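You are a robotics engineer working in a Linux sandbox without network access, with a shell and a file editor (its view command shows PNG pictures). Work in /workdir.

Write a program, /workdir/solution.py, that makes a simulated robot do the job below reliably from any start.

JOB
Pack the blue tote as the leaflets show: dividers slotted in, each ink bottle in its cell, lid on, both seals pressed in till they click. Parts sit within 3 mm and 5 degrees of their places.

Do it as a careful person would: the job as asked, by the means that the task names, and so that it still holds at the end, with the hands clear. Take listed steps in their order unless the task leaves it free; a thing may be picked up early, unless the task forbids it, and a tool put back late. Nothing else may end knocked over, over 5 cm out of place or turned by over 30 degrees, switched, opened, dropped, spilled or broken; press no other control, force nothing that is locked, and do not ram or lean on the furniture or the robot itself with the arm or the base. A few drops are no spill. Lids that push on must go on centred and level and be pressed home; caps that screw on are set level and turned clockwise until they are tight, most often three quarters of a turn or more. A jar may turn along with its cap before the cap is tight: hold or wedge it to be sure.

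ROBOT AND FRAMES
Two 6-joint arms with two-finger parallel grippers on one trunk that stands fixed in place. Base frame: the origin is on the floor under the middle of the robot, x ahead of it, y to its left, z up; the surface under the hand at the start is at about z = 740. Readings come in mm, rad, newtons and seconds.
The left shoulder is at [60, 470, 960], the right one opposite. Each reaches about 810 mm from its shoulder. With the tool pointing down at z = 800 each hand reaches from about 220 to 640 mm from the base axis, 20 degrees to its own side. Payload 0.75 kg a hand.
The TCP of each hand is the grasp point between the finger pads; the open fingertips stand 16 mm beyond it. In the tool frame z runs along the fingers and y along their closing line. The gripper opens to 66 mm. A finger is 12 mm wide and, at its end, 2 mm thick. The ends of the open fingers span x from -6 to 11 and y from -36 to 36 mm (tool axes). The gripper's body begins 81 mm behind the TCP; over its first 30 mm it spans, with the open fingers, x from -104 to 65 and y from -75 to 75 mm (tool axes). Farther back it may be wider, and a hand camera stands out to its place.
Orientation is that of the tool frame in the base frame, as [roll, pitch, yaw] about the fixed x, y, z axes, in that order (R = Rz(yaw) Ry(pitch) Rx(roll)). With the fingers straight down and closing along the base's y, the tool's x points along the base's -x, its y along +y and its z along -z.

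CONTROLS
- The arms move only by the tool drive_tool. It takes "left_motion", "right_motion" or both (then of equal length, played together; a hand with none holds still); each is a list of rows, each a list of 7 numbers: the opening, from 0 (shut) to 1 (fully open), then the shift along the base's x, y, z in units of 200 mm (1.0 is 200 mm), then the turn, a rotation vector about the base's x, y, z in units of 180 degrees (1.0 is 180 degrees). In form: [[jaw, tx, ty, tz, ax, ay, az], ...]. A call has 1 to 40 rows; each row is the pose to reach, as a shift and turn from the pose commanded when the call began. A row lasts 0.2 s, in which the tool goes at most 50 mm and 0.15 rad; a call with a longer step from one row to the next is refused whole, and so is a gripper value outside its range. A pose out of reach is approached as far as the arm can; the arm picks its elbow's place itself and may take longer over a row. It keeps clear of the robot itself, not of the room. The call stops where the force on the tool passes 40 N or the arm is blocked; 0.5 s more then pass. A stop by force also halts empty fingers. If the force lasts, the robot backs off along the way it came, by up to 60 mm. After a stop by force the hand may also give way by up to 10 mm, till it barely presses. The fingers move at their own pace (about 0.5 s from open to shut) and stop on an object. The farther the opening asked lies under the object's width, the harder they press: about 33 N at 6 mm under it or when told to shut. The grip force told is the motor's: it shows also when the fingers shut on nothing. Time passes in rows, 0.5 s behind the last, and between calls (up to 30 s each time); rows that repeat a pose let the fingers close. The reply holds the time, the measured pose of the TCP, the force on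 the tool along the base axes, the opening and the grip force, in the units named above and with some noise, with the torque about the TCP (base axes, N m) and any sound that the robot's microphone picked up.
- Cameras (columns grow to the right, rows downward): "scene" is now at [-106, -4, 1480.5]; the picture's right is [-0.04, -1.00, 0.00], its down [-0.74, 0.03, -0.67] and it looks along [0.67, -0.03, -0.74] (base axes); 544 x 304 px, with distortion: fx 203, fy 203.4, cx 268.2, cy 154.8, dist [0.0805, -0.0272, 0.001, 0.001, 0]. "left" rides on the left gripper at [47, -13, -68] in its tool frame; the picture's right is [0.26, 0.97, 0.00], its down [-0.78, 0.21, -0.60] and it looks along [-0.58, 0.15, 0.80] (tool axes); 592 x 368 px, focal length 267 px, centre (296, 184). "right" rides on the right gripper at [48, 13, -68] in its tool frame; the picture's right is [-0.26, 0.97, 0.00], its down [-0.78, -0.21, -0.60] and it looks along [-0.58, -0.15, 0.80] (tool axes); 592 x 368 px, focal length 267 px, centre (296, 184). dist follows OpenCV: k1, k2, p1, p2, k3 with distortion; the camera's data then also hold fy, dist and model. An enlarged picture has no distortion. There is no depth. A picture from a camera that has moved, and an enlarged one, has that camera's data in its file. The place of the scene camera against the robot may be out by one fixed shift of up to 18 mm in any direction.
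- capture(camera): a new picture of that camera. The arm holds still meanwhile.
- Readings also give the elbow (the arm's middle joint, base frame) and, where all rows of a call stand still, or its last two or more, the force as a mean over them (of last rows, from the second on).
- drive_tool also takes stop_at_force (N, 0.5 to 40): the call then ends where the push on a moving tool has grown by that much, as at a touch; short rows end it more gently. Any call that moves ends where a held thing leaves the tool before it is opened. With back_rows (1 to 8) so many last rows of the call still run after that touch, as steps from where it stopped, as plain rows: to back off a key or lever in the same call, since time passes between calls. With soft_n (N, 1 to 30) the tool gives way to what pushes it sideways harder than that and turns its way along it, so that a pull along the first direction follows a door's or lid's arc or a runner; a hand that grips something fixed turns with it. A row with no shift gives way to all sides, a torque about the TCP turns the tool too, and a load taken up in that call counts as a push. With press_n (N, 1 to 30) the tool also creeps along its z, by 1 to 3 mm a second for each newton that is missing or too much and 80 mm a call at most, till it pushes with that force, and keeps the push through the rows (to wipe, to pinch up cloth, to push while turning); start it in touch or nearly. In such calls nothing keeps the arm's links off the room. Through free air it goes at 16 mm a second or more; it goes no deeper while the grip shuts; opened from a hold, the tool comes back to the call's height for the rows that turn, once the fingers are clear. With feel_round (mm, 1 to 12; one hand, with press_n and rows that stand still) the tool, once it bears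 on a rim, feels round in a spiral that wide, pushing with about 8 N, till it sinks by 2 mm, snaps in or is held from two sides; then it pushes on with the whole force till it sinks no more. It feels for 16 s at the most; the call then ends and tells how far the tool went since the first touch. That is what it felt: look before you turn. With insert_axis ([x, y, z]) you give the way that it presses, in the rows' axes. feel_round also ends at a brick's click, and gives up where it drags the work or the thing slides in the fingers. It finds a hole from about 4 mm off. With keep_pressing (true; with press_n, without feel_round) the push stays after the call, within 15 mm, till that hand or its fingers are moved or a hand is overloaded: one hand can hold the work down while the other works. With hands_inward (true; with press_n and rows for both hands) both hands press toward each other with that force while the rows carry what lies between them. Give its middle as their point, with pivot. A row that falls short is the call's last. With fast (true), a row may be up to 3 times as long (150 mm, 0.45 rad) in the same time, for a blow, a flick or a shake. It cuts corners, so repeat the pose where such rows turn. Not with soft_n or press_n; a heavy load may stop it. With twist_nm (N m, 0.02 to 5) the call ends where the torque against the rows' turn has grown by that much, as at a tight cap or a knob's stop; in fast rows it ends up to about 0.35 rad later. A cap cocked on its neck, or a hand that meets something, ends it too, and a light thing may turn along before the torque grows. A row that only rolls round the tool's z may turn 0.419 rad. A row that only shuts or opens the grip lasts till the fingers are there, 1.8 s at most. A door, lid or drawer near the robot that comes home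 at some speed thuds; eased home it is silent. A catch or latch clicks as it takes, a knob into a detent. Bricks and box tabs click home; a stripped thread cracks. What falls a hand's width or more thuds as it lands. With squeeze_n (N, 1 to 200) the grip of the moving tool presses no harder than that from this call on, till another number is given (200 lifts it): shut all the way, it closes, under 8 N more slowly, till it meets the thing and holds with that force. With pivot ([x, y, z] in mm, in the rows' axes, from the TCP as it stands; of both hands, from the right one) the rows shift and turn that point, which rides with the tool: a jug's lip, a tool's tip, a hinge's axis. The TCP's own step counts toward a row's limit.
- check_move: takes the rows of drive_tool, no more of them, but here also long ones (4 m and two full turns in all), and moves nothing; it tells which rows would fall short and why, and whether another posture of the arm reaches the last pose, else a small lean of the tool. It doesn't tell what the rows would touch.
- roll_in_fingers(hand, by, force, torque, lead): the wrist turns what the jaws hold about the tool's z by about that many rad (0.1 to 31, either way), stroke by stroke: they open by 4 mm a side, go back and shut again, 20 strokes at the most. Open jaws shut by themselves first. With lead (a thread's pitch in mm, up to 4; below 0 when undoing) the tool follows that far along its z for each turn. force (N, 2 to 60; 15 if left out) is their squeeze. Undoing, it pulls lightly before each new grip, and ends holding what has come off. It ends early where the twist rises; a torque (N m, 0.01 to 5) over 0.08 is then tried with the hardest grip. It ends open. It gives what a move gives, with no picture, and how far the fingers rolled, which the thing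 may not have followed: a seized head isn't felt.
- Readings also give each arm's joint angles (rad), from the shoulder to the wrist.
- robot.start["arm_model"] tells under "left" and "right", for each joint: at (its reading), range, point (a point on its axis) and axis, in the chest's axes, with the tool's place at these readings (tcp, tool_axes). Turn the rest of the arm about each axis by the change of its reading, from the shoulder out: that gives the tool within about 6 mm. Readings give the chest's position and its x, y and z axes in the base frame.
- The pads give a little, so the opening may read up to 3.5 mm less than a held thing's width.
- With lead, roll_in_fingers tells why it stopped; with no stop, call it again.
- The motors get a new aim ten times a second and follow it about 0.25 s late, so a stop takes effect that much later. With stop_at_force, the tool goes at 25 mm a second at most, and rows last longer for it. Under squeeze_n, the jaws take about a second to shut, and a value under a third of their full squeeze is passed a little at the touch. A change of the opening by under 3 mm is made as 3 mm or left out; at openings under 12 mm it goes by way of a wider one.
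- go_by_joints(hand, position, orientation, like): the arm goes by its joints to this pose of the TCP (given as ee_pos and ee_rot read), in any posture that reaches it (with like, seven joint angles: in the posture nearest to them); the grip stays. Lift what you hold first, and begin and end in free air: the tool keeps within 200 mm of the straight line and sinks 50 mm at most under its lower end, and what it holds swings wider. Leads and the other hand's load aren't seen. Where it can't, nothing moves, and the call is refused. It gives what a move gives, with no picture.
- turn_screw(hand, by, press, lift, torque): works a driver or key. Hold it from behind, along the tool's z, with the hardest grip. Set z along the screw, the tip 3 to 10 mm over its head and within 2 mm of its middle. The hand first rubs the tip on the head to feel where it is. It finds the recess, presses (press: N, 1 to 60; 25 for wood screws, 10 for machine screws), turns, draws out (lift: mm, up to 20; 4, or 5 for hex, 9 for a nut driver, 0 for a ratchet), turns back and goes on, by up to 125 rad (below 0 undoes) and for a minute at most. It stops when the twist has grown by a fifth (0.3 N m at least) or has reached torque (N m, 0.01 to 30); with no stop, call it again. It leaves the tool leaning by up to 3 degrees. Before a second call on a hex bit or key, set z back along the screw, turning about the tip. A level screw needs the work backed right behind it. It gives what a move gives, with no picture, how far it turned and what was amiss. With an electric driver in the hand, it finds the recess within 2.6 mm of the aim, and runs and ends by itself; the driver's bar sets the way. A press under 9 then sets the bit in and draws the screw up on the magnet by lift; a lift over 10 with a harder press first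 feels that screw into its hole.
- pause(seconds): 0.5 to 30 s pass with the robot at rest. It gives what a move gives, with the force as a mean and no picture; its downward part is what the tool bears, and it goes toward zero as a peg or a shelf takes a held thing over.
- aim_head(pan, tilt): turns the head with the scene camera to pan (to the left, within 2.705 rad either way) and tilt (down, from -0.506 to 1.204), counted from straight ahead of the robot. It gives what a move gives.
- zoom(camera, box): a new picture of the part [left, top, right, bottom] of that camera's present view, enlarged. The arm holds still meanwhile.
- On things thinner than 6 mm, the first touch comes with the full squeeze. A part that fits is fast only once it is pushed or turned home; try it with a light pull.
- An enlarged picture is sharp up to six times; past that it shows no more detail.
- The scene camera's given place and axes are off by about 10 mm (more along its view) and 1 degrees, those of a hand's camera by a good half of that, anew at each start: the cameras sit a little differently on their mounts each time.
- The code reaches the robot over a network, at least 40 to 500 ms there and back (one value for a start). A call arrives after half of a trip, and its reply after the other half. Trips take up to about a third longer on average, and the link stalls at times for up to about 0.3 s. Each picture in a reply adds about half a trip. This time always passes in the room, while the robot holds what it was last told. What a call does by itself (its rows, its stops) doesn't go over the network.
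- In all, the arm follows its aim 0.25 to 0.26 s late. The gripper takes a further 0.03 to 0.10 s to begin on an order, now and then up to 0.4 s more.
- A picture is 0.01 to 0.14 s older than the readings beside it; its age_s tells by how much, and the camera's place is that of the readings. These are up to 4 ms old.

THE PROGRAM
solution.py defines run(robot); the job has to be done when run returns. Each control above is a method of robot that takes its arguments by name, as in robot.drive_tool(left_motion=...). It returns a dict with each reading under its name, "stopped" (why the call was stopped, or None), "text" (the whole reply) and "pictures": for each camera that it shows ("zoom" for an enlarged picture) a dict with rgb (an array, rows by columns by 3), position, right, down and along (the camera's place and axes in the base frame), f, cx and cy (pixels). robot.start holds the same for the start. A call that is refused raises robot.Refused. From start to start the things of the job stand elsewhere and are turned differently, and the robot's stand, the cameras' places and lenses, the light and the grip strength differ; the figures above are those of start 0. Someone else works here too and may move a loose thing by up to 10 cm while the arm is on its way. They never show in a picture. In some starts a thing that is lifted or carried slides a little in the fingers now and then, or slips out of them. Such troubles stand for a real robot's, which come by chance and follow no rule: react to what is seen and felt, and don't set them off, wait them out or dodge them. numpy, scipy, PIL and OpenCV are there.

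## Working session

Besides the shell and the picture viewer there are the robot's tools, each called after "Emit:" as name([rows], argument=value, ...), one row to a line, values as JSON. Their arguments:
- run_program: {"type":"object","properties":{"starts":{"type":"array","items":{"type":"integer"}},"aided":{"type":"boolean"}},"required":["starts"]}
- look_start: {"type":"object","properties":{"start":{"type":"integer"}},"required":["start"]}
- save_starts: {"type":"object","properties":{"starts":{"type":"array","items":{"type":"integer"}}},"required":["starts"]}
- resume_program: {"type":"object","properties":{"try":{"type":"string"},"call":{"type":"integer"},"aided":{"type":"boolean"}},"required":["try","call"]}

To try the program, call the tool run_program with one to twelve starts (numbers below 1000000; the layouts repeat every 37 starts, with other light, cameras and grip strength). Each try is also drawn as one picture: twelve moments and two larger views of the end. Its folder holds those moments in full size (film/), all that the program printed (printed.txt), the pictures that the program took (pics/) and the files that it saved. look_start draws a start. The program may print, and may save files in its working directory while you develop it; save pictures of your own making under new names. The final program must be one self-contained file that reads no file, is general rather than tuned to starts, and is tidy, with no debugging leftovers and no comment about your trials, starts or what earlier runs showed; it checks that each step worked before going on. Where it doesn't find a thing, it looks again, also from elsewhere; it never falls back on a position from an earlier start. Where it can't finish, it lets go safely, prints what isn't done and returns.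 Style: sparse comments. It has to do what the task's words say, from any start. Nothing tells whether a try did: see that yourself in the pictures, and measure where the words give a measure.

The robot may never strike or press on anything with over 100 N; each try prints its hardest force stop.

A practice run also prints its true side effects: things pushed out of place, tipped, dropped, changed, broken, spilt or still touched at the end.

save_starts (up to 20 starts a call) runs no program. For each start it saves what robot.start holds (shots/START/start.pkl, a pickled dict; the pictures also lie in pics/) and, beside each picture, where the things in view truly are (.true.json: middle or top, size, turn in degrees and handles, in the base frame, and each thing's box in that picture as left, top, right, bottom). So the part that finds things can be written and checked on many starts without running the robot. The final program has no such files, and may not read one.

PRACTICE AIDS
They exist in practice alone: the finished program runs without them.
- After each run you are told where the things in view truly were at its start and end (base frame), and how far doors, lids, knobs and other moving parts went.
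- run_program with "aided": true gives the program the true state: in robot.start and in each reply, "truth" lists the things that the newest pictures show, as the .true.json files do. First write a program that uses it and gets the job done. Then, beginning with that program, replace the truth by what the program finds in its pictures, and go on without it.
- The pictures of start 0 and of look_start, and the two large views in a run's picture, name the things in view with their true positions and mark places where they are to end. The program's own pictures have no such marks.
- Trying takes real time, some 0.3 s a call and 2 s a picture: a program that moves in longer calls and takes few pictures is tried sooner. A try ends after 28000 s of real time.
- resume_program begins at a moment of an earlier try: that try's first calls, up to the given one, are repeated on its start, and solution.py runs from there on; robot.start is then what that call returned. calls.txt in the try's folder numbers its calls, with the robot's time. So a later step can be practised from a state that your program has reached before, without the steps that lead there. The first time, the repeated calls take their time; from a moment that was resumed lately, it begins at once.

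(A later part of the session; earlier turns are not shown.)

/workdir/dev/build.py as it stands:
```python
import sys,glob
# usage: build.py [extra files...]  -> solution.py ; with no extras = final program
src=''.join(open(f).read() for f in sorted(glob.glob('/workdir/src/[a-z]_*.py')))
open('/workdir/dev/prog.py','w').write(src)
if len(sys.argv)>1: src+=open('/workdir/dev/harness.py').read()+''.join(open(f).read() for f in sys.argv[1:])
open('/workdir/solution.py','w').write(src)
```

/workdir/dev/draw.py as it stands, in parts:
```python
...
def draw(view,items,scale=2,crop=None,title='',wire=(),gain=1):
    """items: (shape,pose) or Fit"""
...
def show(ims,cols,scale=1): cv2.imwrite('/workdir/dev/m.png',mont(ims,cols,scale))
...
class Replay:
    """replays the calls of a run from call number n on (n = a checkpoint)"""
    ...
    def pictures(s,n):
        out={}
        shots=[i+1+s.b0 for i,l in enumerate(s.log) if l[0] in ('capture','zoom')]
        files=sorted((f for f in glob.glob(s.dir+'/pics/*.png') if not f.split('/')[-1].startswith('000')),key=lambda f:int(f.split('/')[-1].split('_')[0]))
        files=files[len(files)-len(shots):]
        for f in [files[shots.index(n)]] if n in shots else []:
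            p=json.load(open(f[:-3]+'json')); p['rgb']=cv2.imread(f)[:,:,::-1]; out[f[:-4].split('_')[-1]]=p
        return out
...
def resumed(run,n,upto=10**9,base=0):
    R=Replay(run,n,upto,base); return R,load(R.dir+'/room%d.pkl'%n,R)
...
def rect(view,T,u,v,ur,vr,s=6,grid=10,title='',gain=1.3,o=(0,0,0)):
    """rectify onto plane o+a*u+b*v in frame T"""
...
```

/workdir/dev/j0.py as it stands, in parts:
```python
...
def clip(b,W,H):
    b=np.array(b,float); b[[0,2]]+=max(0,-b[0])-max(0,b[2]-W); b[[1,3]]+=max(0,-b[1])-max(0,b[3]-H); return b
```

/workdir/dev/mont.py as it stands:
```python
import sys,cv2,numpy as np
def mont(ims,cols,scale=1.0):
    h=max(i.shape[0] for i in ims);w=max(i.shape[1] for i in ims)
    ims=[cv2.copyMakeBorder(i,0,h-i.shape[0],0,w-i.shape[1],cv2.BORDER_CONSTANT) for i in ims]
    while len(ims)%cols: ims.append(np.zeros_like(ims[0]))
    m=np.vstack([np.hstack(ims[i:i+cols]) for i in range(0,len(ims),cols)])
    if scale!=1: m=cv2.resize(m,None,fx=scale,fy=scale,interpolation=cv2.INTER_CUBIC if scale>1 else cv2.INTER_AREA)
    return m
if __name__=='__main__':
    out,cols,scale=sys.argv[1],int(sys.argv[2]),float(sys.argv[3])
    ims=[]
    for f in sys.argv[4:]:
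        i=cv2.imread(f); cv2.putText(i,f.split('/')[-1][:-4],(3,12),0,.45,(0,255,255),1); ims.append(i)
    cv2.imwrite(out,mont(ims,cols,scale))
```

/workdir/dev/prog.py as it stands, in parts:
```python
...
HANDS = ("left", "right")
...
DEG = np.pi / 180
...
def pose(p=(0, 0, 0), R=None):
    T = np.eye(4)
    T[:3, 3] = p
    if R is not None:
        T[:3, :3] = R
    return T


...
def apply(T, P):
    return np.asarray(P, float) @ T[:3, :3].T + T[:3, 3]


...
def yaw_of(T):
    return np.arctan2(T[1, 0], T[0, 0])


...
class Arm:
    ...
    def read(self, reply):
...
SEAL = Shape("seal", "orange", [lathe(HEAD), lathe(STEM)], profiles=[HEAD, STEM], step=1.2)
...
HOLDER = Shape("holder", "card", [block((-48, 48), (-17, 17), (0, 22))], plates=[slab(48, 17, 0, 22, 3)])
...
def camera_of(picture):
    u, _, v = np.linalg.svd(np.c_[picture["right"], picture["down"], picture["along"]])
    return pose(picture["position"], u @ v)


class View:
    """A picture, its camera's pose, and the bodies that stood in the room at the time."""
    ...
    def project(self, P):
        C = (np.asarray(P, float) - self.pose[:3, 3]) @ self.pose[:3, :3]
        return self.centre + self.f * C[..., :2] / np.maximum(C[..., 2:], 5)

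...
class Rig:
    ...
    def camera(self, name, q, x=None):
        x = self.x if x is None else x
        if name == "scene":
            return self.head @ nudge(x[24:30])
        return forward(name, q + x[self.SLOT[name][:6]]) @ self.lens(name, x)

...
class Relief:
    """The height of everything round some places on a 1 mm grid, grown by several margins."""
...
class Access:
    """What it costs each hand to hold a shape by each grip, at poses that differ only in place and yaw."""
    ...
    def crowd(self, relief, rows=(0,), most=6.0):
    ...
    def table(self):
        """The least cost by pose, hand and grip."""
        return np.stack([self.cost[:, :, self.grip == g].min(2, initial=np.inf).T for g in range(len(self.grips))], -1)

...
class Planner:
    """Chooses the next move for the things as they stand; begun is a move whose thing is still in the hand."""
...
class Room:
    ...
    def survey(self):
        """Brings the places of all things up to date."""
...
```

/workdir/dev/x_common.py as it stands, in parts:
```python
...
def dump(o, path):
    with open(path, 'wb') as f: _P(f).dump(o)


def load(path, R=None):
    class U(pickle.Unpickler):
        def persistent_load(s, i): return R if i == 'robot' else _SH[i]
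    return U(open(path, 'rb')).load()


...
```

```bash
cd /workdir && cat src/g_work.py; cat dev/x_6.py; cat dev/draw.py
```

```text
# ---------------------------------------------------------------- handling

MASS = {LONG: 0.03, SHORT: 0.015, LID: 0.15, SEAL: 0.0, TOTE: 0.0, **{b: 0.1 for b in BOTTLES}}
# The heights over its place at which a part is lined up and at which it has found its way in.
ENTRY = {LONG: (65, 43), SHORT: (65, 43), LID: (12, 0), SEAL: (20, 7), **{b: (58, 25) for b in BOTTLES}}
SLACK = {LONG: 4, SHORT: 4, **{b: 2.2 for b in BOTTLES}}


class Packer(Room):
    """Carries out the planner's moves."""

    def __init__(self, robot):
        super().__init__(robot)
        self.begun, self.missed, self.fresh, self.left = None, [], None, []

    def visit(self, arm, thing, R):
        """A view of the thing from close by, with the tool turned as nearly like R as may be."""
        P = apply(thing.pose, thing.shape.core)
        P = P[P[:, 2] >= np.median(P[:, 2])]
        upright = unit(np.cross(R[:, 2], -Z)) * np.arccos(np.clip(-R[2, 2], -1, 1))
        near = 130 + 0.7 * thing.shape.radius
        choices = [(self.lookout(arm.hand, P.mean(0), turn(s * upright) @ R, near + d), d / 60 + 2 * s * norm(upright))
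                   for d in (0, 30, 70, 120, 180) for s in (0, 0.35, 0.7, 1)]
        T = self.vantage(arm.hand, P, choices, thing)
        if T is None:
            return self.close_up(thing)
        self.travel(arm, T)
        return self.snap(arm.hand) if thing.shape.radius > 50 else self.close_up(thing, arm.hand)

    def surroundings(self, arm, thing):
        """The hand's and the scene camera's views of the thing and the place below the hand."""
        below = arm.tool()[:3, 3] * [1, 1, 0] + [(x, y, TABLE) for x in (-90, 90) for y in (-130, 130)]
        return [self.snap(arm.hand), self.snap("scene", np.vstack([below, apply(thing.pose, thing.shape.corners)]))]

    def check_near(self, thing, views):
        """Raises Trouble if the thing or a loose neighbour is missing from its place."""
        for t in self.things:
            if t is thing is not self.tote or not t.group and not thing.failures and norm((t.pose - thing.pose)[:2, 3]) < 150 + t.shape.radius:
                must(not self.coverage(t, t.pose, views, len(t.shape.core) / 2) < 0.12, f"the {t.name} is not where it was")

    def opening(self, thing, T, width):
        """How wide the fingers may open round the thing at the tool pose T."""
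        if not width:
            return 0
        relief = Relief([t for t in self.things if t is not thing] + self.table.fixtures, T)
        costs = {width + more: relief.crowding(T[None], width + more)[0] for more in (9, 14, 20)}
        return max(w for w, cost in costs.items() if cost <= costs[width + 9] < np.inf or w == width + 9)

    def approach(self, arm, move):
        """Looks at the thing from close by, and brings the fingers down to it."""
        thing, planned = move.thing, move.thing.pose
        mark = self.find(RACK)[0] if thing.group is RACK else thing
        arm.jaw = OPEN
        view = self.visit(arm, thing, (thing.pose @ move.take)[:3, :3])
        must(self.refit(mark, [view], resting(mark, 2.5, 1.5 if mark.group else 3)), f"the {mark.name} is not where it was")
        must(norm(gap(planned, thing.pose)[3:]) < 20 * DEG, f"the {thing.name} lies another way round")
        over = within_reach(arm.hand, self.above(arm, thing.pose @ move.take, 16), 595)
        self.travel(arm, over)
        views = self.surroundings(arm, mark)
        self.check_near(mark, views)
        fit = Fit(mark.shape, mark.pose, resting(mark, 1, 0.5 if mark.group else 2), views[:1], mark)
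        must(fit.share > (0.6 if mark.shape.radius > 150 else 0.35) or fit.expected < 40, f"the {mark.name} is not where it was")
        if fit.share > 0.7 and fit.count > 30:
            self.shove(mark, fit.pose)
        T = thing.pose @ move.take
        arm.grip(self.opening(thing, T, move.width), 2)
        for height in sorted({self.above(arm, T)[2, 3] - T[2, 3], 12}, reverse=True):
            must(arm.slide(within_reach(arm.hand, shifted(T, height * Z), 597)), "the hand was stopped")
            arm.settle(within_reach(arm.hand, shifted(T, height * Z), 597), 1.0, 3, learn=height > 12)
        must(arm.slide(T, learn=False), "the hand was stopped")
        must(norm(arm.settle(T, 1.0, 3, learn=False) * [0.7, 0.7, 1]) < 3.5, f"the hand does not get round the {thing.name}")

    def rake(self, arm, move):
        self.approach(arm, move)
        self.things.remove(move.thing)
        arm.slide(shifted(move.thing.pose @ move.take, move.step), 4, learn=False)
        self.withdraw(arm)

    def grasp(self, arm, move):
        thing = move.thing
        self.approach(arm, move)
        grip = inv(thing.pose) @ arm.tool()
        must(max(1.2, 0.78 * move.width - 1) < arm.grip(0) < move.width + 3, f"the {thing.name} is not between the fingers")
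        if thing is not self.top():
            self.held[arm.hand] = thing, move.take @ nudge(gap(move.take, grip) * [1, 0, 1, 0, 1, 0])
            thing.group, arm.load, self.begun = None, MASS[thing.shape], move

    def release(self, arm, thing, width):
        if self.held.pop(arm.hand, None):
            self.begun = None
        arm.load = 0.0
        arm.grip(self.opening(thing, arm.tool(), width))
        self.withdraw(arm)

    def withdraw(self, arm):
        over = within_reach(arm.hand, shifted(self.above(arm, arm.tool(), 8), 3 * Z), 595)
        must(arm.slide(over, 8, learn=False), "the hand was stopped")

    def register(self, views, mark):
        """Corrects the views' poses by a thing whose place is known; gives those that can be relied on."""
        fits = {}
        for view in views:
            doubt = spread(1.2, 1.2, 0.3, 0.05, 0.05, 0.3) if view.trimmed else spread(1.5, 1.5, 1, 0.25, 0.25, 0.4)
            doubt = moved(doubt, pose(-mark.shape.middle))
            if view.camera in HANDS and not view.trimmed:
                doubt += moved(spread(0.3, 0.3, 0.3, 0.2, 0.2, 0.2), inv(view.pose) @ mark.pose)
            fits[view] = Fit(mark.shape, mark.pose, doubt, [view], mark)
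        good = [view for view, fit in fits.items() if fit.sure(20)]
        must(good or all(fit.expected < 60 for fit in fits.values()), f"the {mark.name} is not where it was")
        for view in good:
            view.pose = mark.pose @ inv(fits[view].pose) @ view.pose
        return [view for view in views if view in good or view.trimmed]

    def sight(self, arm, mark, error, play, needed=True):
        """Measures how the load sits in the fingers, and gives the tool's true pose within the one that is read."""
        thing, grip = self.held[arm.hand]
        views = self.surroundings(arm, mark or thing)
        own = views[0]
        own.pose = arm.tool() @ error @ self.rig.lens(arm.hand)
        if mark:
            both = np.vstack([apply(t.pose, t.shape.corners) for t in (thing, mark)])
            views = self.register(views + [self.snap(OTHER[arm.hand], both)], mark)
        else:
            self.check_near(thing, views)
        tool, fits = own.pose @ inv(self.rig.lens(arm.hand)), []
        for mm, deg in ((1.5 * play, play * (0.15 if thing.shape in BOTTLES else 1.5)), (6, 8)):
            doubt = spread(mm, 0.4, mm, min(deg, 0.6), deg, min(deg, 0.6)) + (own not in views) * spread(2, 2, 2, 0.5, 0.5, 0.5)
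            fits.append(Fit(thing.shape, tool @ inv(grip), moved(doubt, inv(grip)), views, thing))
        fit = fits[fits[1].share > fits[0].share + 0.1]
        if fit.sure(10):
            self.held[arm.hand] = thing, inv(fit.pose) @ tool
        must(fit.sure(10) or not needed and arm.width > 0.6 * self.begun.width, f"the {thing.name} is not seen in the hand")
        return inv(arm.tool()) @ tool

    def aim(self, arm, goal, height, error):
        """The pose to be read when the load is at this height over the goal."""
        return shifted(goal @ self.held[arm.hand][1] @ inv(error), height * Z)

    def bring(self, arm, goal, height, error, free=True):
        """Takes the load to this height over the goal; tells how far above that it stays."""
        T = self.aim(arm, goal, height, error)
        must(arm.slide(T, 4, free and height > 10), "the hand was stopped")
        if free:
            arm.settle(T, 0.6, point=apply(inv(T), goal[:3, 3] + height * Z), learn=height > 10)
        return arm.tool()[2, 3] - T[2, 3]

    def entered(self, arm, goal, error):
        """Whether the load stands straight in the mouth of its place."""
        thing, grip = self.held[arm.hand]
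        off = inv(goal) @ arm.tool() @ error @ inv(grip)
        return norm(off[:2, 3]) < 3 and off[2, 3] < ENTRY[thing.shape][1] + 4.5 and norm(off[:2, 2]) < 4 * DEG

    def lower(self, arm, goal, mark, error):
        """Leads the load in; tells whether it may be let go. A divider that binds in the fingers slides home by itself."""
        thing = self.held[arm.hand][0]
        inside = ENTRY[thing.shape][1]
        if thing.shape in BOTTLES:
            return self.bring(arm, goal, inside, error) < 5 and self.bring(arm, goal, 1.5, error) < 4
        if not self.entered(arm, goal, error):
            self.bring(arm, goal, inside, error, False)
        error = self.sight(arm, mark, error, 0.5, False)
        if not self.entered(arm, goal, error):
            return False
        if thing.shape not in DIVIDERS:
            self.press(arm, self.aim(arm, goal, 0, error), 55 if thing.shape is SEAL else 20)
            return thing.shape is LID or arm.snapped
        for height in (32, 21, 11, 2):
            if self.aim(arm, goal, height, error)[2, 3] < arm.tool()[2, 3]:
                if self.bring(arm, goal, height, error, False) > 5 + 5 * min(thing.failures, 2):
                    break
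        return arm.follow([arm.q] * 2, learn=False)

    def insert(self, arm, goal, mark):
        """Lines the load up over its place and leads it in; if it catches, tries a little to either side."""
        thing, error = self.held[arm.hand][0], np.eye(4)
        arm.snapped = False
        if thing.shape in DIVIDERS and self.entered(arm, goal, error) and self.lower(arm, goal, mark, error):
            return
        self.withdraw(arm)
        T, mouth = self.aim(arm, goal, 0, error), ENTRY[thing.shape][0]
        clear = max(mouth, self.above(arm, T)[2, 3] - T[2, 3])
        self.travel(arm, shifted(T, clear * Z), 25)
        sideways = 1.4 * (thing.shape not in BOTTLES) * (X if thing.failures % 2 else Y)
        for goal in (goal, goal @ pose(sideways), goal @ pose(-sideways)):
            error = self.sight(arm, mark, error, 1)
            if clear > mouth + 10:
                self.bring(arm, goal, clear, error)
            self.bring(arm, goal, mouth, error)
            error = self.sight(arm, mark, error, 0.6)
            self.bring(arm, goal, mouth, error)
            if self.lower(arm, goal, mark, error):
                return
            self.bring(arm, goal, clear, error, False)
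        raise Trouble(f"the {thing.name} does not go in")

    def press(self, arm, T, most):
        """Pushes straight down at T, harder step by step, till it clicks."""
        for force in range(0, most + 1, 5):
            arm.load = -force / 9.81
            ran = arm.follow([arm.joints(T)] * 2, learn=False)
            if arm.snapped or not ran:
                break
        arm.load = 0.0
        arm.follow([arm.q] * 2, learn=False)

    def audit(self):
        """Ties the resting cameras to the tote, and checks the part last packed; before the lid, all of them."""
        top = self.top()
        views = self.register([self.close_up(top, camera) for camera in ("scene",) + HANDS if camera not in self.held], top)
        self.trims = {view.camera: view.pose @ inv(self.rig.camera(view.camera, view.q)) for view in views}
        for thing in [t for t in self.things if t.place is not None and top is self.tote and (t is self.fresh or self.undone()[0] is LID)]:
            T, middle = thing.pose, thing.shape.middle
            wide = spread(2, 1, 14, 1, 4, 1) if thing.shape in DIVIDERS else spread(5, 5, 3, 3, 3, 1)
            fits = [Fit(thing.shape, T, moved(doubt, pose(-middle)), views, thing) for doubt in (spread(1.5, 1.5, 0.4, 0.2, 0.2, 0.2), wide)]
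            fit = fits[fits[1].share > fits[0].share + 0.1]
            miss = norm(apply(fit.pose, middle) - apply(T, middle))
            if fit.share > 0.5 and (miss > SLACK[thing.shape] or norm(gap(T, fit.pose)[3:5]) > 4 * DEG):
                thing.pose, thing.place, thing.group = fit.pose, None, None
                thing.failures += 1
            elif fit.share < 0.5 and self.coverage(thing, T, views) < 0.2:
                self.things.remove(thing)
            else:
                thing.failures = 0
        self.fresh = None

    def set_down(self, arm, goal, mark=None):
        self.travel(arm, self.above(arm, self.aim(arm, goal, 0, np.eye(4)), 16), 25)
        error = self.sight(arm, mark, np.eye(4), 1, False)
        self.bring(arm, goal, 6, error)
        self.bring(arm, goal, -1, error, False)

    def carry(self, arm, move):
        thing, mark = move.thing, self.top()
        goal = move.goal @ move.leave @ inv(move.take)
        if move.place is None:
            self.withdraw(arm)
            self.set_down(arm, goal, mark if goal[2, 3] > TABLE + RIM else None)
        else:
            self.insert(arm, goal, mark)
        thing.pose, thing.place, thing.group = goal, move.place, None if move.place is None else TOTE
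        self.release(arm, move.thing, move.width)
        if move.place is None:
            thing.failures = 0
        else:
            self.fresh, self.left = thing, []

    def drag(self, arm, move):
        """Pulls in stages, each time aiming ahead by as much as the tote has held the hand back."""
        self.left.append(self.tote.pose)
        goal, lead = move.goal @ inv(move.thing.pose) @ arm.tool(), np.zeros(3)
        for T in line(arm.tool(), goal, 30) + [goal] * 2:
            ahead = shifted(T @ pose(R=turn(lead[2] * T[2, :3])), np.r_[lead[:2], 0])
            slid = arm.slide(within_reach(arm.hand, ahead, 597), 4, learn=False)
            if not slid:
                break
            lag = np.r_[(T - arm.tool())[:2, 3], rotvec(T[:3, :3] @ arm.tool()[:3, :3].T)[2]]
            lead = np.clip(lead + 0.8 * lag, (-20, -20, -0.12), (20, 20, 0.12))
        arm.follow([arm.q] * 2, learn=False)
        self.shove(move.thing, move.goal if slid else arm.tool() @ inv(move.take))
        self.release(arm, move.thing, move.width)

    def perform(self, move):
        arm = self.arms[move.hand]
        if isinstance(move, Push):
            return self.rake(arm, move)
        if arm.hand not in self.held:
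            self.grasp(arm, move)
        return self.drag(arm, move) if move.thing is self.top() else self.carry(arm, move)

    def recover(self, move):
        """After a failed move: keeps hold of what is still in the hand, forgets what has left it, and draws back."""
        arm = self.arms[move.hand]
        move.thing.failures += 1
        if arm.hand in self.held and arm.width < max(1.2, 0.6 * move.width):
            self.things.remove(move.thing)
            self.fallen.add(move.thing.shape)
            self.release(arm, move.thing, move.width)
        elif arm.hand in self.held:
            self.withdraw(arm)
        else:
            self.release(arm, move.thing, max(move.width, arm.width - 9))

    def next_move(self):
        for attempt in range(3):
            with contextlib.suppress(Trouble):
                self.survey()
                if self.lacking() != self.missed or attempt:
                    self.search()
                    self.missed = self.lacking()
                self.audit()
                move = Planner(self.things, self.table, self.begun).next(self.left)
                if move:
                    return move
        raise Trouble(f"no {self.undone()[0].name} is in sight and reach")

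    def undone(self):
        return [shape for k, (step, shape, at) in enumerate(PLACES) if all(t.place != k for t in self.things)]

    def work(self):
        self.begin()
        for count in range(70):
            if not self.undone():
                return
            move = self.next_move()
            must(move.thing.failures < 8, f"the {move.thing.name} could not be handled")
            try:
                self.perform(move)
            except (Trouble, self.robot.Refused) as trouble:
                print(f"trying again: {trouble}")
                with contextlib.suppress(Trouble):
                    self.recover(move)

    def finish(self):
        """Puts back whatever is still held, and takes the hands clear."""
        for hand, arm in self.arms.items():
            with contextlib.suppress(Trouble, self.robot.Refused):
                if hand in self.held:
                    self.set_down(arm, self.begun.origin)
                    self.release(arm, self.begun.thing, self.begun.width)
                if self.table:
                    self.rest(hand)


def run(robot):
    packer = Packer(robot)
    try:
        packer.work()
    except (Trouble, robot.Refused) as trouble:
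        print(f"stopped: {trouble}")
    finally:
        packer.finish()
    undone = packer.undone()
    print("not in place: " + ", ".join(shape.name for shape in undone) if undone else "the tote is packed and sealed")
RESUME = None
MAXT = 6
class Abort(Exception): pass


def run(robot):
    R = Rec(robot); spy(R)
    try:
        room = restore(R, *RESUME) if RESUME else Packer(R)
        if RESUME: room.begin = lambda: None
        nm, pf, rc, sr = Packer.next_move, Packer.perform, Packer.recover, Packer.search
        tally = [0, 0]
        def next_move(s):
            R.verbose = 0
            if tally[0] >= MAXT or tally[1] > 36: raise Abort()
            tally[1] += 1
            if s.table:
                for h in HANDS: s.rest(h)
                b = s.__dict__.pop('begin', None)
                if s.__dict__.get('done') is not None: report(s, R, s.__dict__.pop('done'))
                R.say('CHECKPOINT', checkpoint(s), 't', R.t)
            t0 = time.process_time(); m = nm(s)
            R.say('MOVE', describe(m), 'cpu %.0f' % (time.process_time() - t0), 'lacking', [x.name for x in s.lacking()]); R.verbose = 1
            return m
        def perform(s, m):
            try: pf(s, m); s.done = m.thing
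            except Trouble as e: R.say('TROUBLE', e); tally[0] += 1; raise
        def search(s):
            a = s.lacking(); sr(s); R.say('SEARCH', [x.name for x in a], '->', [x.name for x in s.lacking()])
        Packer.next_move, Packer.perform, Packer.search = next_move, perform, search
        au = Packer.audit
        def audit(s):
            things = [t for t in s.things if t.place is not None]
            R.verbose = 1; au(s); R.verbose = 0
            for t in things:
                if t.place is None or t not in s.things: R.say('TROUBLE audit', t.name, t in s.things); tally[0] += 0.5
        Packer.audit = audit
        cal = Packer.calibrate
        def calibrate(s, h):
            r = cal(s, h); R.say('CAL', h, r, len(s.rig.seen), s.rig.offset(h) / DEG); return r
        Packer.calibrate = calibrate
        try: room.work()
        except Abort: R.say('ABORT'); print('abort'); R.save(); return
        except (Trouble, R.Refused) as e: print('stopped:', e); R.say('STOPPED', e, traceback.format_exc()[-400:])
        room.finish()
        if room.__dict__.get('done') is not None: report(room, R, room.done)
        print('undone', len(room.undone())); R.say('END', len(room.undone()), R.t, 'cpu', time.process_time())
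    except Exception:
        R.say(traceback.format_exc()[-900:]); print('CRASH')
    R.save()
import sys; sys.path.insert(0,'/workdir/dev')
from prog import *
from mont import mont
import pickle,glob
np.set_printoptions(precision=2,suppress=True,linewidth=180)
def draw(view,items,scale=2,crop=None,title='',wire=(),gain=1):
    """items: (shape,pose) or Fit"""
    im=cv2.resize(np.clip(view.rgb[:,:,::-1]*gain,0,255).astype(np.uint8),None,fx=scale,fy=scale,interpolation=cv2.INTER_CUBIC); allp=[]
    for it in items:
        if not isinstance(it,Fit):
            f=Fit.__new__(Fit); f.shape,f.pose=it[:2]; f.but=it[2] if len(it)>2 else None; it=f
        E=it.visible(view)
        if len(E)==0: continue
        uv=view.project(apply(it.pose,E[:,:3]))*scale; allp.append(uv)
        for p in uv: cv2.circle(im,(int((p[0]-.5)*16),int((p[1]-.5)*16)),14,(0,255,0) if it.shape.colour!='green' else (255,0,255),-1,cv2.LINE_AA,4)
    for sh,T in wire:
        for s in sh.solids:
            uv=view.project(apply(T,s.corners))*scale; allp.append(uv)
            cv2.polylines(im,[cv2.convexHull(np.clip(uv,-5000,5000).astype(np.int32))],True,(0,255,255),1,cv2.LINE_AA)
    if crop is not None and allp:
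        c=np.vstack(allp); c=(c.min(0)+c.max(0))/2; w,h=crop; x=int(np.clip(c[0]-w/2,0,max(0,im.shape[1]-w))); y=int(np.clip(c[1]-h/2,0,max(0,im.shape[0]-h))); im=im[y:y+h,x:x+w].copy()
    cv2.putText(im,title,(3,12),0,.45,(0,255,255),1); return im
def show(ims,cols,scale=1): cv2.imwrite('/workdir/dev/m.png',mont(ims,cols,scale))
class End(BaseException): pass
import json,os
exec(open('/workdir/dev/x_common.py').read())
class Replay:
    """replays the calls of a run from call number n on (n = a checkpoint)"""
    class Refused(Exception): pass
    def __init__(s,run,n=0,upto=10**9,base=0):
        s.dir=glob.glob(f'/workdir/runs/{run}*')[0]; s.log=[l for l in pickle.load(open(s.dir+'/rec.pkl','rb')) if not isinstance(l[2],str)]; s.i=n-base; s.upto=upto-base; s.b0=base; s.truth=None
    def pictures(s,n):
        out={}
        shots=[i+1+s.b0 for i,l in enumerate(s.log) if l[0] in ('capture','zoom')]
        files=sorted((f for f in glob.glob(s.dir+'/pics/*.png') if not f.split('/')[-1].startswith('000')),key=lambda f:int(f.split('/')[-1].split('_')[0]))
        files=files[len(files)-len(shots):]
        for f in [files[shots.index(n)]] if n in shots else []:
            p=json.load(open(f[:-3]+'json')); p['rgb']=cv2.imread(f)[:,:,::-1]; out[f[:-4].split('_')[-1]]=p
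        return out
    def __getattr__(s,name):
        if name.startswith('__'): raise AttributeError(name)
        def call(**k):
            if s.i>=min(s.upto,len(s.log)) or s.log[s.i][0]!=name: raise End(s.i+s.b0,name)
            r=s.log[s.i][2]; s.i+=1; s.truth=r.get('truth') or s.truth
            return dict(r,pictures=s.pictures(s.i+s.b0))
        return call
def resumed(run,n,upto=10**9,base=0):
    R=Replay(run,n,upto,base); return R,load(R.dir+'/room%d.pkl'%n,R)
FITS=[]
_init=Fit.__init__
def _spy(s,shape,prior,*a,**k): _init(s,shape,prior,*a,**k); s.prior=prior; FITS.append(s)
Fit.__init__=_spy
def rect(view,T,u,v,ur,vr,s=6,grid=10,title='',gain=1.3,o=(0,0,0)):
    """rectify onto plane o+a*u+b*v in frame T"""
    a=np.arange(ur[0],ur[1],1/s)+.5/s; b=np.arange(vr[1],vr[0],-1/s)-.5/s
    P=apply(T,np.array(o)+a[None,:,None]*np.array(u,float)+b[:,None,None]*np.array(v,float))
    at=(view.project(P)-.5).astype(np.float32); im=np.clip(cv2.remap(view.rgb,at[...,0],at[...,1],cv2.INTER_CUBIC)[:,:,::-1]*gain,0,255).astype(np.uint8).copy()
    for x in np.arange(np.ceil(ur[0]/grid)*grid,ur[1],grid):
        for y in np.arange(np.ceil(vr[0]/grid)*grid,vr[1],grid): cv2.circle(im,(int((x-ur[0])*s),int((vr[1]-y)*s)),1,(255,255,255),-1)
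        if round(x/grid)%2==0: cv2.putText(im,'%d'%x,(int((x-ur[0])*s)-8,im.shape[0]-3),0,.35,(0,255,255))
    for y in np.arange(np.ceil(vr[0]/grid)*grid,vr[1],grid): cv2.putText(im,'%d'%y,(0,int((vr[1]-y)*s)+4),0,.35,(0,255,255))
    cv2.putText(im,title,(30,12),0,.45,(0,255,255),1); return im
def lying(x,y,yaw): return flat(x,y,yaw,TABLE+9)@pose(R=ry(-np.pi/2))@pose((0,0,-16))
def tune(make,p0,inst,iters=5,free=None,sig=3.):
    """make(p)->shape; inst: list of [pose,doubt,views]"""
    p=np.array(p0,float); free=list(range(len(p))) if free is None else free
    for it in range(iters):
        sh=make(p); H=np.eye(len(free))/sig**2; g=(np.array(p0)-p)[free]/sig**2; res=[]
        alts=[make(p+1e-3*np.eye(len(p))[i]) for i in free]
        for I in inst:
            f=Fit(sh,I[0],I[1],I[2],I[3] if len(I)>3 else None); A=[];b=[];w=[]
            for k,v in enumerate(I[2]):
                eye=apply(inv(f.pose),v.pose[:3,3]); E=sh.edges(eye); Ev=f.visible(v); r=f.sample(k,0)
                if r is None: continue
                idx=[np.argmin(np.abs(E-e).sum(1)) for e in Ev]; at=lambda P:v.project(apply(f.pose,P)); uv=at(Ev[:,:3])
                n=unit(at(Ev[:,:3]+.1*Ev[:,3:6])-uv)[:,::-1]*[1,-1]; n*=np.where(((at(Ev[:,:3]+.1*Ev[:,6:])-uv)*n).sum(1)<0,-1,1)[:,None]
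                Es=[a.edges(eye) for a in alts]
                if any(len(e)!=len(E) for e in Es): continue
                Jp=np.array([((at(e[idx,:3])-uv)*n).sum(1)/1e-3 for e in Es]).T
                px=v.f/norm(eye); pl,wt=v.steps(uv,n,int(3+2*px),sh.colour); sg=max(1,px*(1.5 if it<2 else .7)); like=wt*np.exp(-.5*(pl/sg)**2); j=like.argmax(1); rr=np.arange(len(j))
                A.append(np.c_[Jp,r[0]@f.root]); b.append(pl[rr,j]); w.append(like[rr,j]*4)
            if not A: continue
            A=np.vstack(A);b=np.concatenate(b);w=np.concatenate(w); M=(A.T*w)@A; m=A.T@(w*b); n=len(free); Mi=np.linalg.inv(M[n:,n:]+np.eye(6)*8)
            H+=M[:n,:n]-M[:n,n:]@Mi@M[n:,:n]; g+=m[:n]-M[:n,n:]@Mi@m[n:]; res.append(f)
        p[free]+=np.linalg.solve(H,g)
    print(p,'\n sd',np.sqrt(np.diag(np.linalg.inv(H))),[round(f.share,2) for f in res]); return p,res
D={s:pickle.load(open(f'/workdir/runs/017_start{s}/out.pkl','rb')) for s in (40,43)} if 'D017' in sys.argv else None
```

```bash
cd /workdir && cat > /tmp/s388.py <<'EOF'
exec(open('/workdir/dev/draw.py').read())
R,room=resumed('036_start388',972)
room.survey()
P=Planner(room.things,room.table)
for t in room.things:
    if t.place is None: print(t.name, t.pose[:3,3], round(yaw_of(t.pose)/DEG), t.pose[:3,2], t.failures)
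seal=[t for t in P.loose if t.shape is SEAL][0]
for name,things in (('all',[t for t in P.things+room.table.fixtures if t is not seal]),('no trunk',[t for t in P.things+room.table.fixtures[1:] if t is not seal]),
                    ('no holder',[t for t in P.things+room.table.fixtures if t is not seal and t.shape is not HOLDER]),('none',[])):
    a=Access(SEAL,[seal.pose],35).crowd(Relief(things,seal.pose),most=10)
    print(name); print(a.table()[0].round(1))
pickle.dump((room.things,room.table),open('/tmp/st388.pkl','wb'))
EOF
python dev/build.py dev/x_common.py dev/x_spy.py dev/x_6.py; python /tmp/s388.py; ls runs/036_start388 | head -50; ls start0 start0/pics
```

```text
tote [459.88  -2.6  739.95] 81 [ 0. -0.  1.] 0
rack [310.71  41.52 739.17] -96 [ 0.   -0.01  1.  ] 0
holder [ 313.9 -228.   739.5] -178 [0. 0. 1.] 0
seal [ 223.82 -231.13  748.92] 23 [ 0.83  0.55 -0.  ] 0
all
[[inf inf inf inf inf inf inf inf inf inf inf inf inf inf inf inf inf inf inf inf inf inf inf inf inf inf inf inf inf inf inf inf]
 [inf inf inf inf inf inf inf inf inf inf inf inf inf inf inf inf inf inf inf inf inf inf inf inf inf inf inf inf inf inf inf inf]]
no trunk
[[inf inf inf inf inf inf inf inf inf inf inf inf inf inf inf inf inf inf inf inf inf inf inf inf inf inf inf inf inf inf inf inf]
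 [inf inf inf inf inf inf inf inf inf inf inf inf 2.2 1.7 inf inf inf inf inf inf inf inf 2.3 2.1 inf inf inf inf inf 4.3 inf inf]]
no holder
[[inf inf inf inf inf inf inf inf inf inf inf inf inf inf inf inf inf inf inf inf inf inf inf inf inf inf inf inf inf inf inf inf]
 [inf inf inf inf inf inf inf inf inf inf 2.3 inf inf inf inf inf inf inf inf inf inf inf 2.6 2.9 inf 4.2 inf 3.9 inf inf inf inf]]
none
[[inf inf inf inf inf inf inf inf inf inf inf inf inf inf inf inf inf inf inf inf inf inf inf inf inf inf inf inf inf inf inf inf]
 [inf inf inf inf inf inf 1.4 inf 0.4 inf 0.8 inf 1.4 1.7 inf inf inf inf inf inf inf inf 1.4 1.3 inf 4.2 inf 3.9 inf 4.3 inf inf]]
calls.txt
film
film.png
fits
log.txt
pics
printed.txt
rec.pkl
room1004.pkl
room1034.pkl
room1066.pkl
room1105.pkl
room121.pkl
room172.pkl
room223.pkl
room277.pkl
room311.pkl
room374.pkl
room431.pkl
room45.pkl
room484.pkl
room538.pkl
room591.pkl
room651.pkl
room717.pkl
room782.pkl
room830.pkl
room882.pkl
room914.pkl
room972.pkl
solution.py
start0:
pics

start0/pics:
000_left.json
000_left.png
000_right.json
000_right.png
000_scene.json
000_scene.png
```

```bash
cd /workdir && ls runs/036_start388/film; cat runs/036_start388/printed.txt | tail -20
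```

```text
00_0s.png
01_103s.png
02_175s.png
03_327s.png
04_574s.png
05_729s.png
06_906s.png
07_1093s.png
08_1390s.png
09_1693s.png
10_1806s.png
11_1915s.png
stopped: no seal is in sight and reach
undone 1
```

View /workdir/runs/036_start388/film.png

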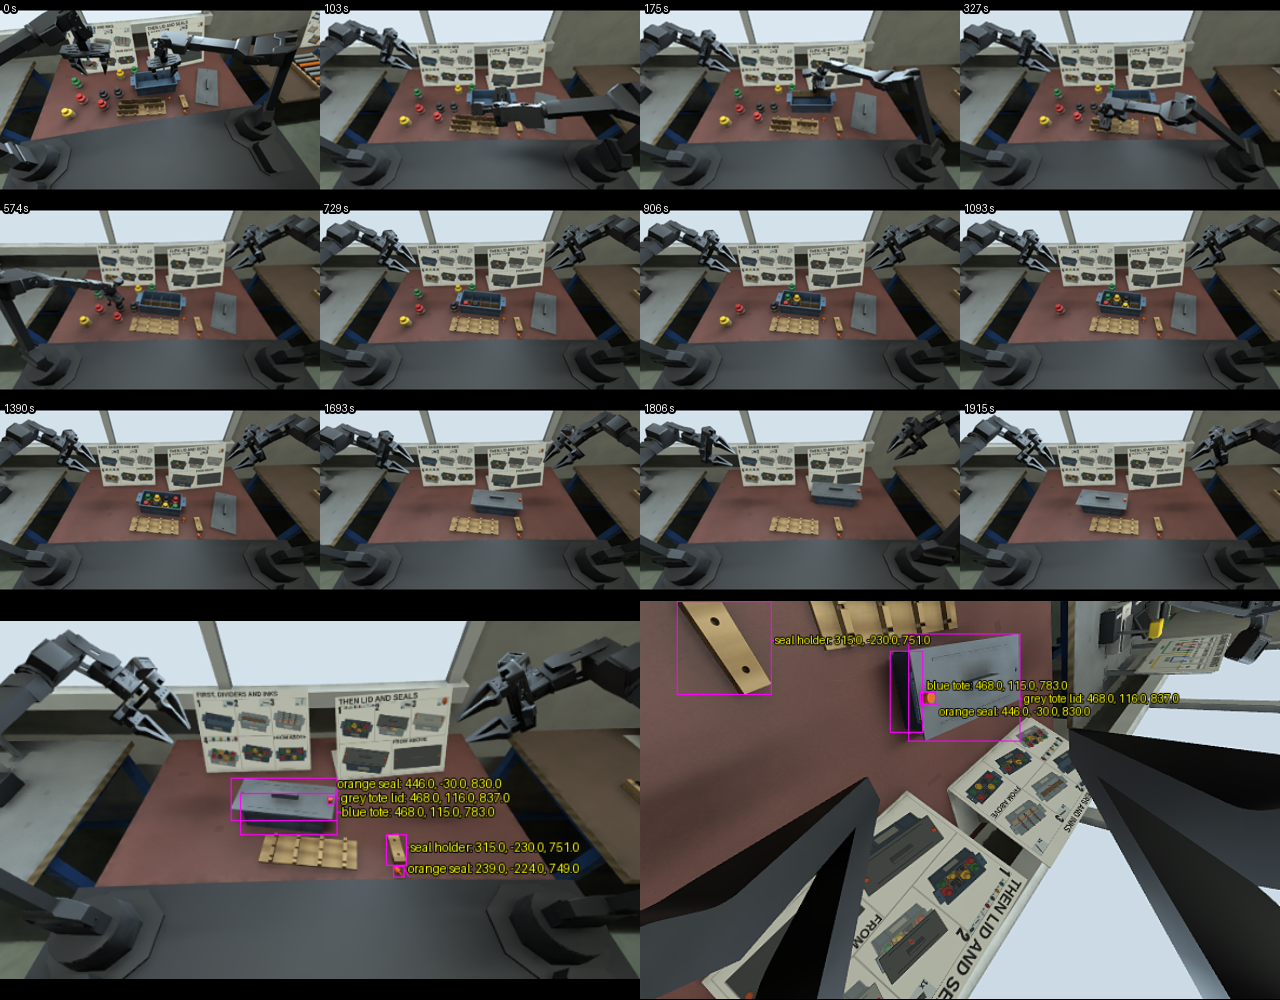

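```bash
cd /workdir && cat > /tmp/tr.py <<'EOF'
exec(open('/workdir/dev/draw.py').read())
import glob,json
out=[]
for run in sorted(glob.glob('runs/03[56]_start*')):
    for f in glob.glob(run+'/pics/*_right.json')+glob.glob(run+'/pics/*_left.json'):
        p=json.load(open(f))
        C=camera_of(p)
        if C[2,3]>1000: continue
        pts=np.array([(160,y,820) for y in range(-600,601,50)],float)
        Q=apply(inv(C),pts); uv=Q[:,:2]/np.maximum(Q[:,2:],1)*p['f']+[p['cx'],p['cy']]
        ok=(Q[:,2]>20)&(uv[:,0]>0)&(uv[:,0]<592)&(uv[:,1]>0)&(uv[:,1]<230)
        out.append((ok.sum(),f,C[:3,3].round()))
out.sort(key=lambda r:-r[0])
ims=[]
for n,f,c in out[:40:5]:
    print(n,f,c)
    p=json.load(open(f)); p['rgb']=cv2.imread(f[:-4]+'png')[:,:,::-1]
    v=View(p,'left'); im=np.clip(v.rgb[:,:,::-1]*1.3,0,255).astype(np.uint8).copy()
    for (x,z),col in (((180,840),(0,255,255)),((180,740),(0,255,0))):
        pts=np.array([(x,y,z) for y in range(-640,641,10)],float); Q=apply(inv(v.pose),pts)
        for u in v.project(pts[Q[:,2]>20]): cv2.circle(im,(int(u[0]),int(u[1])),1,col,-1)
    ims.append(im)
show(ims,2)
EOF
python /tmp/tr.py
```

```text
18 runs/036_start391/pics/022_left.json [ 633.  398. 1000.]
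15 runs/036_start388/pics/993_right.json [ 486. -235.  870.]
14 runs/035_start198/pics/1093_left.json [548. 300. 870.]
14 runs/035_start216/pics/1516_right.json [ 562. -376.  868.]
13 runs/036_start386/pics/922_left.json [475. 130. 897.]
12 runs/035_start213/pics/019_left.json [588. 203. 967.]
12 runs/036_start376/pics/886_right.json [ 443. -213.  833.]
12 runs/036_start391/pics/961_right.json [ 469. -127.  839.]
```

View /workdir/dev/m.png

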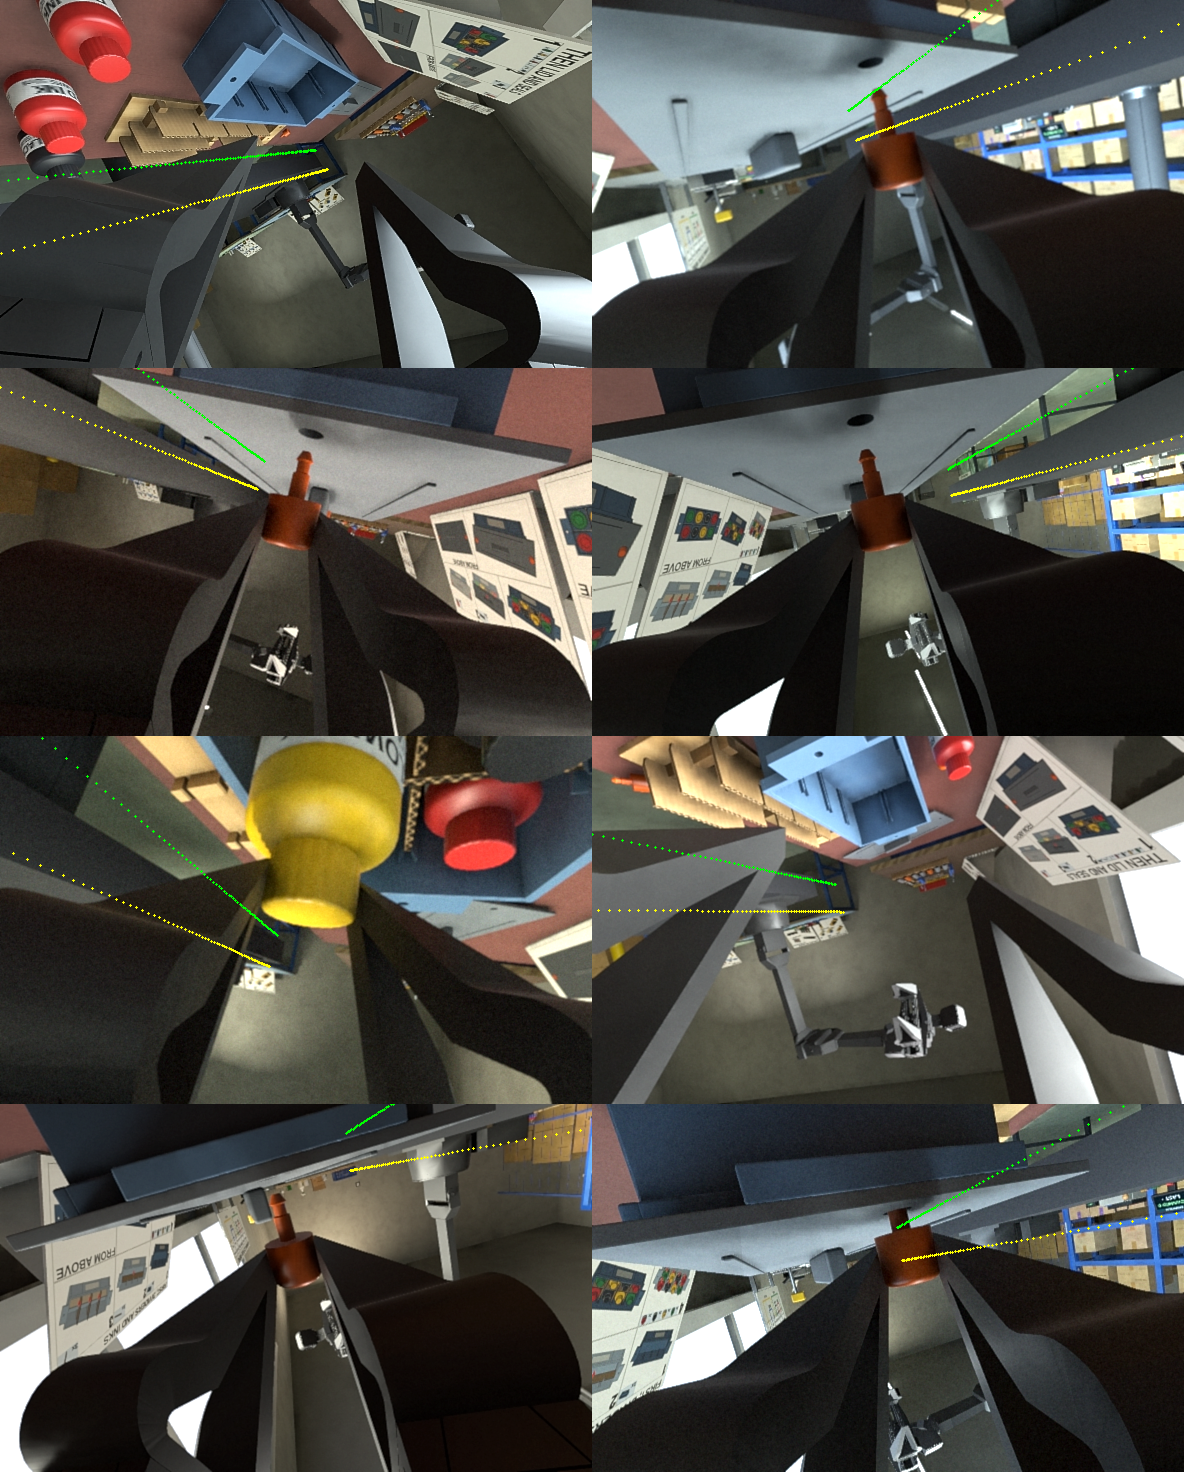

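```bash
cd /workdir && cat >> dev/draw.py <<'EOF'
def shot(run,n,camera=None):
    """calibrated view of call n"""
    R=Replay(run); rooms=sorted(int(f.split('room')[-1][:-4]) for f in glob.glob(R.dir+'/room*.pkl'))
    room=load(R.dir+'/room%d.pkl'%([r for r in rooms if r<=n] or rooms[:1])[-1],R)
    pics=R.pictures(n); name,p=list(pics.items())[0]; cam=R.log[n-1][1]['camera']
    q=None
    if cam in HANDS:
        for l in R.log[:n][::-1]:
            if cam+'_joint angles' in l[2]: room.arms[cam].read(dict(l[2],text='')); q=room.arms[cam].q; break
    v=View(p,cam,q); v.pose=room.rig.camera(cam,q); return v,room
EOF
cat > /tmp/tr2.py <<'EOF'
exec(open('/workdir/dev/draw.py').read())
ims=[]
for run,n in (('036_start388',993),('035_start198',1093),('035_start216',1516),('036_start386',922),('036_start391',961),('036_start391',22)):
    R=Replay(run)
    shots=[i+1 for i,l in enumerate(R.log) if l[0] in ('capture','zoom')]
    files=sorted((f for f in glob.glob(R.dir+'/pics/*.png') if not f.split('/')[-1].startswith('000')),key=lambda f:int(f.split('/')[-1].split('_')[0]))
    files=files[len(files)-len(shots):]
    k=[s for s,f in zip(shots,files) if int(f.split('/')[-1].split('_')[0])==n][0]
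    v,room=shot(run,k)
    print(run,k,v.pose[:3,3])
    # rectify on plane x=170
    ims.append(rect(v,np.eye(4),Y,Z,(-640,640),(700,900),s=0.9,grid=20,gain=2.2,o=(175,0,0),title=run))
show(ims,1)
EOF
python /tmp/tr2.py
```

```text
036_start388 941 [ 482.87 -227.49  862.09]
035_start198 1041 [550.25 298.31 861.25]
035_start216 1461 [ 556.44 -378.51  864.1 ]
036_start386 870 [474.72 127.23 896.86]
036_start391 910 [ 475.99 -122.27  843.29]
036_start391 18 [641.7  419.86 997.7 ]
```

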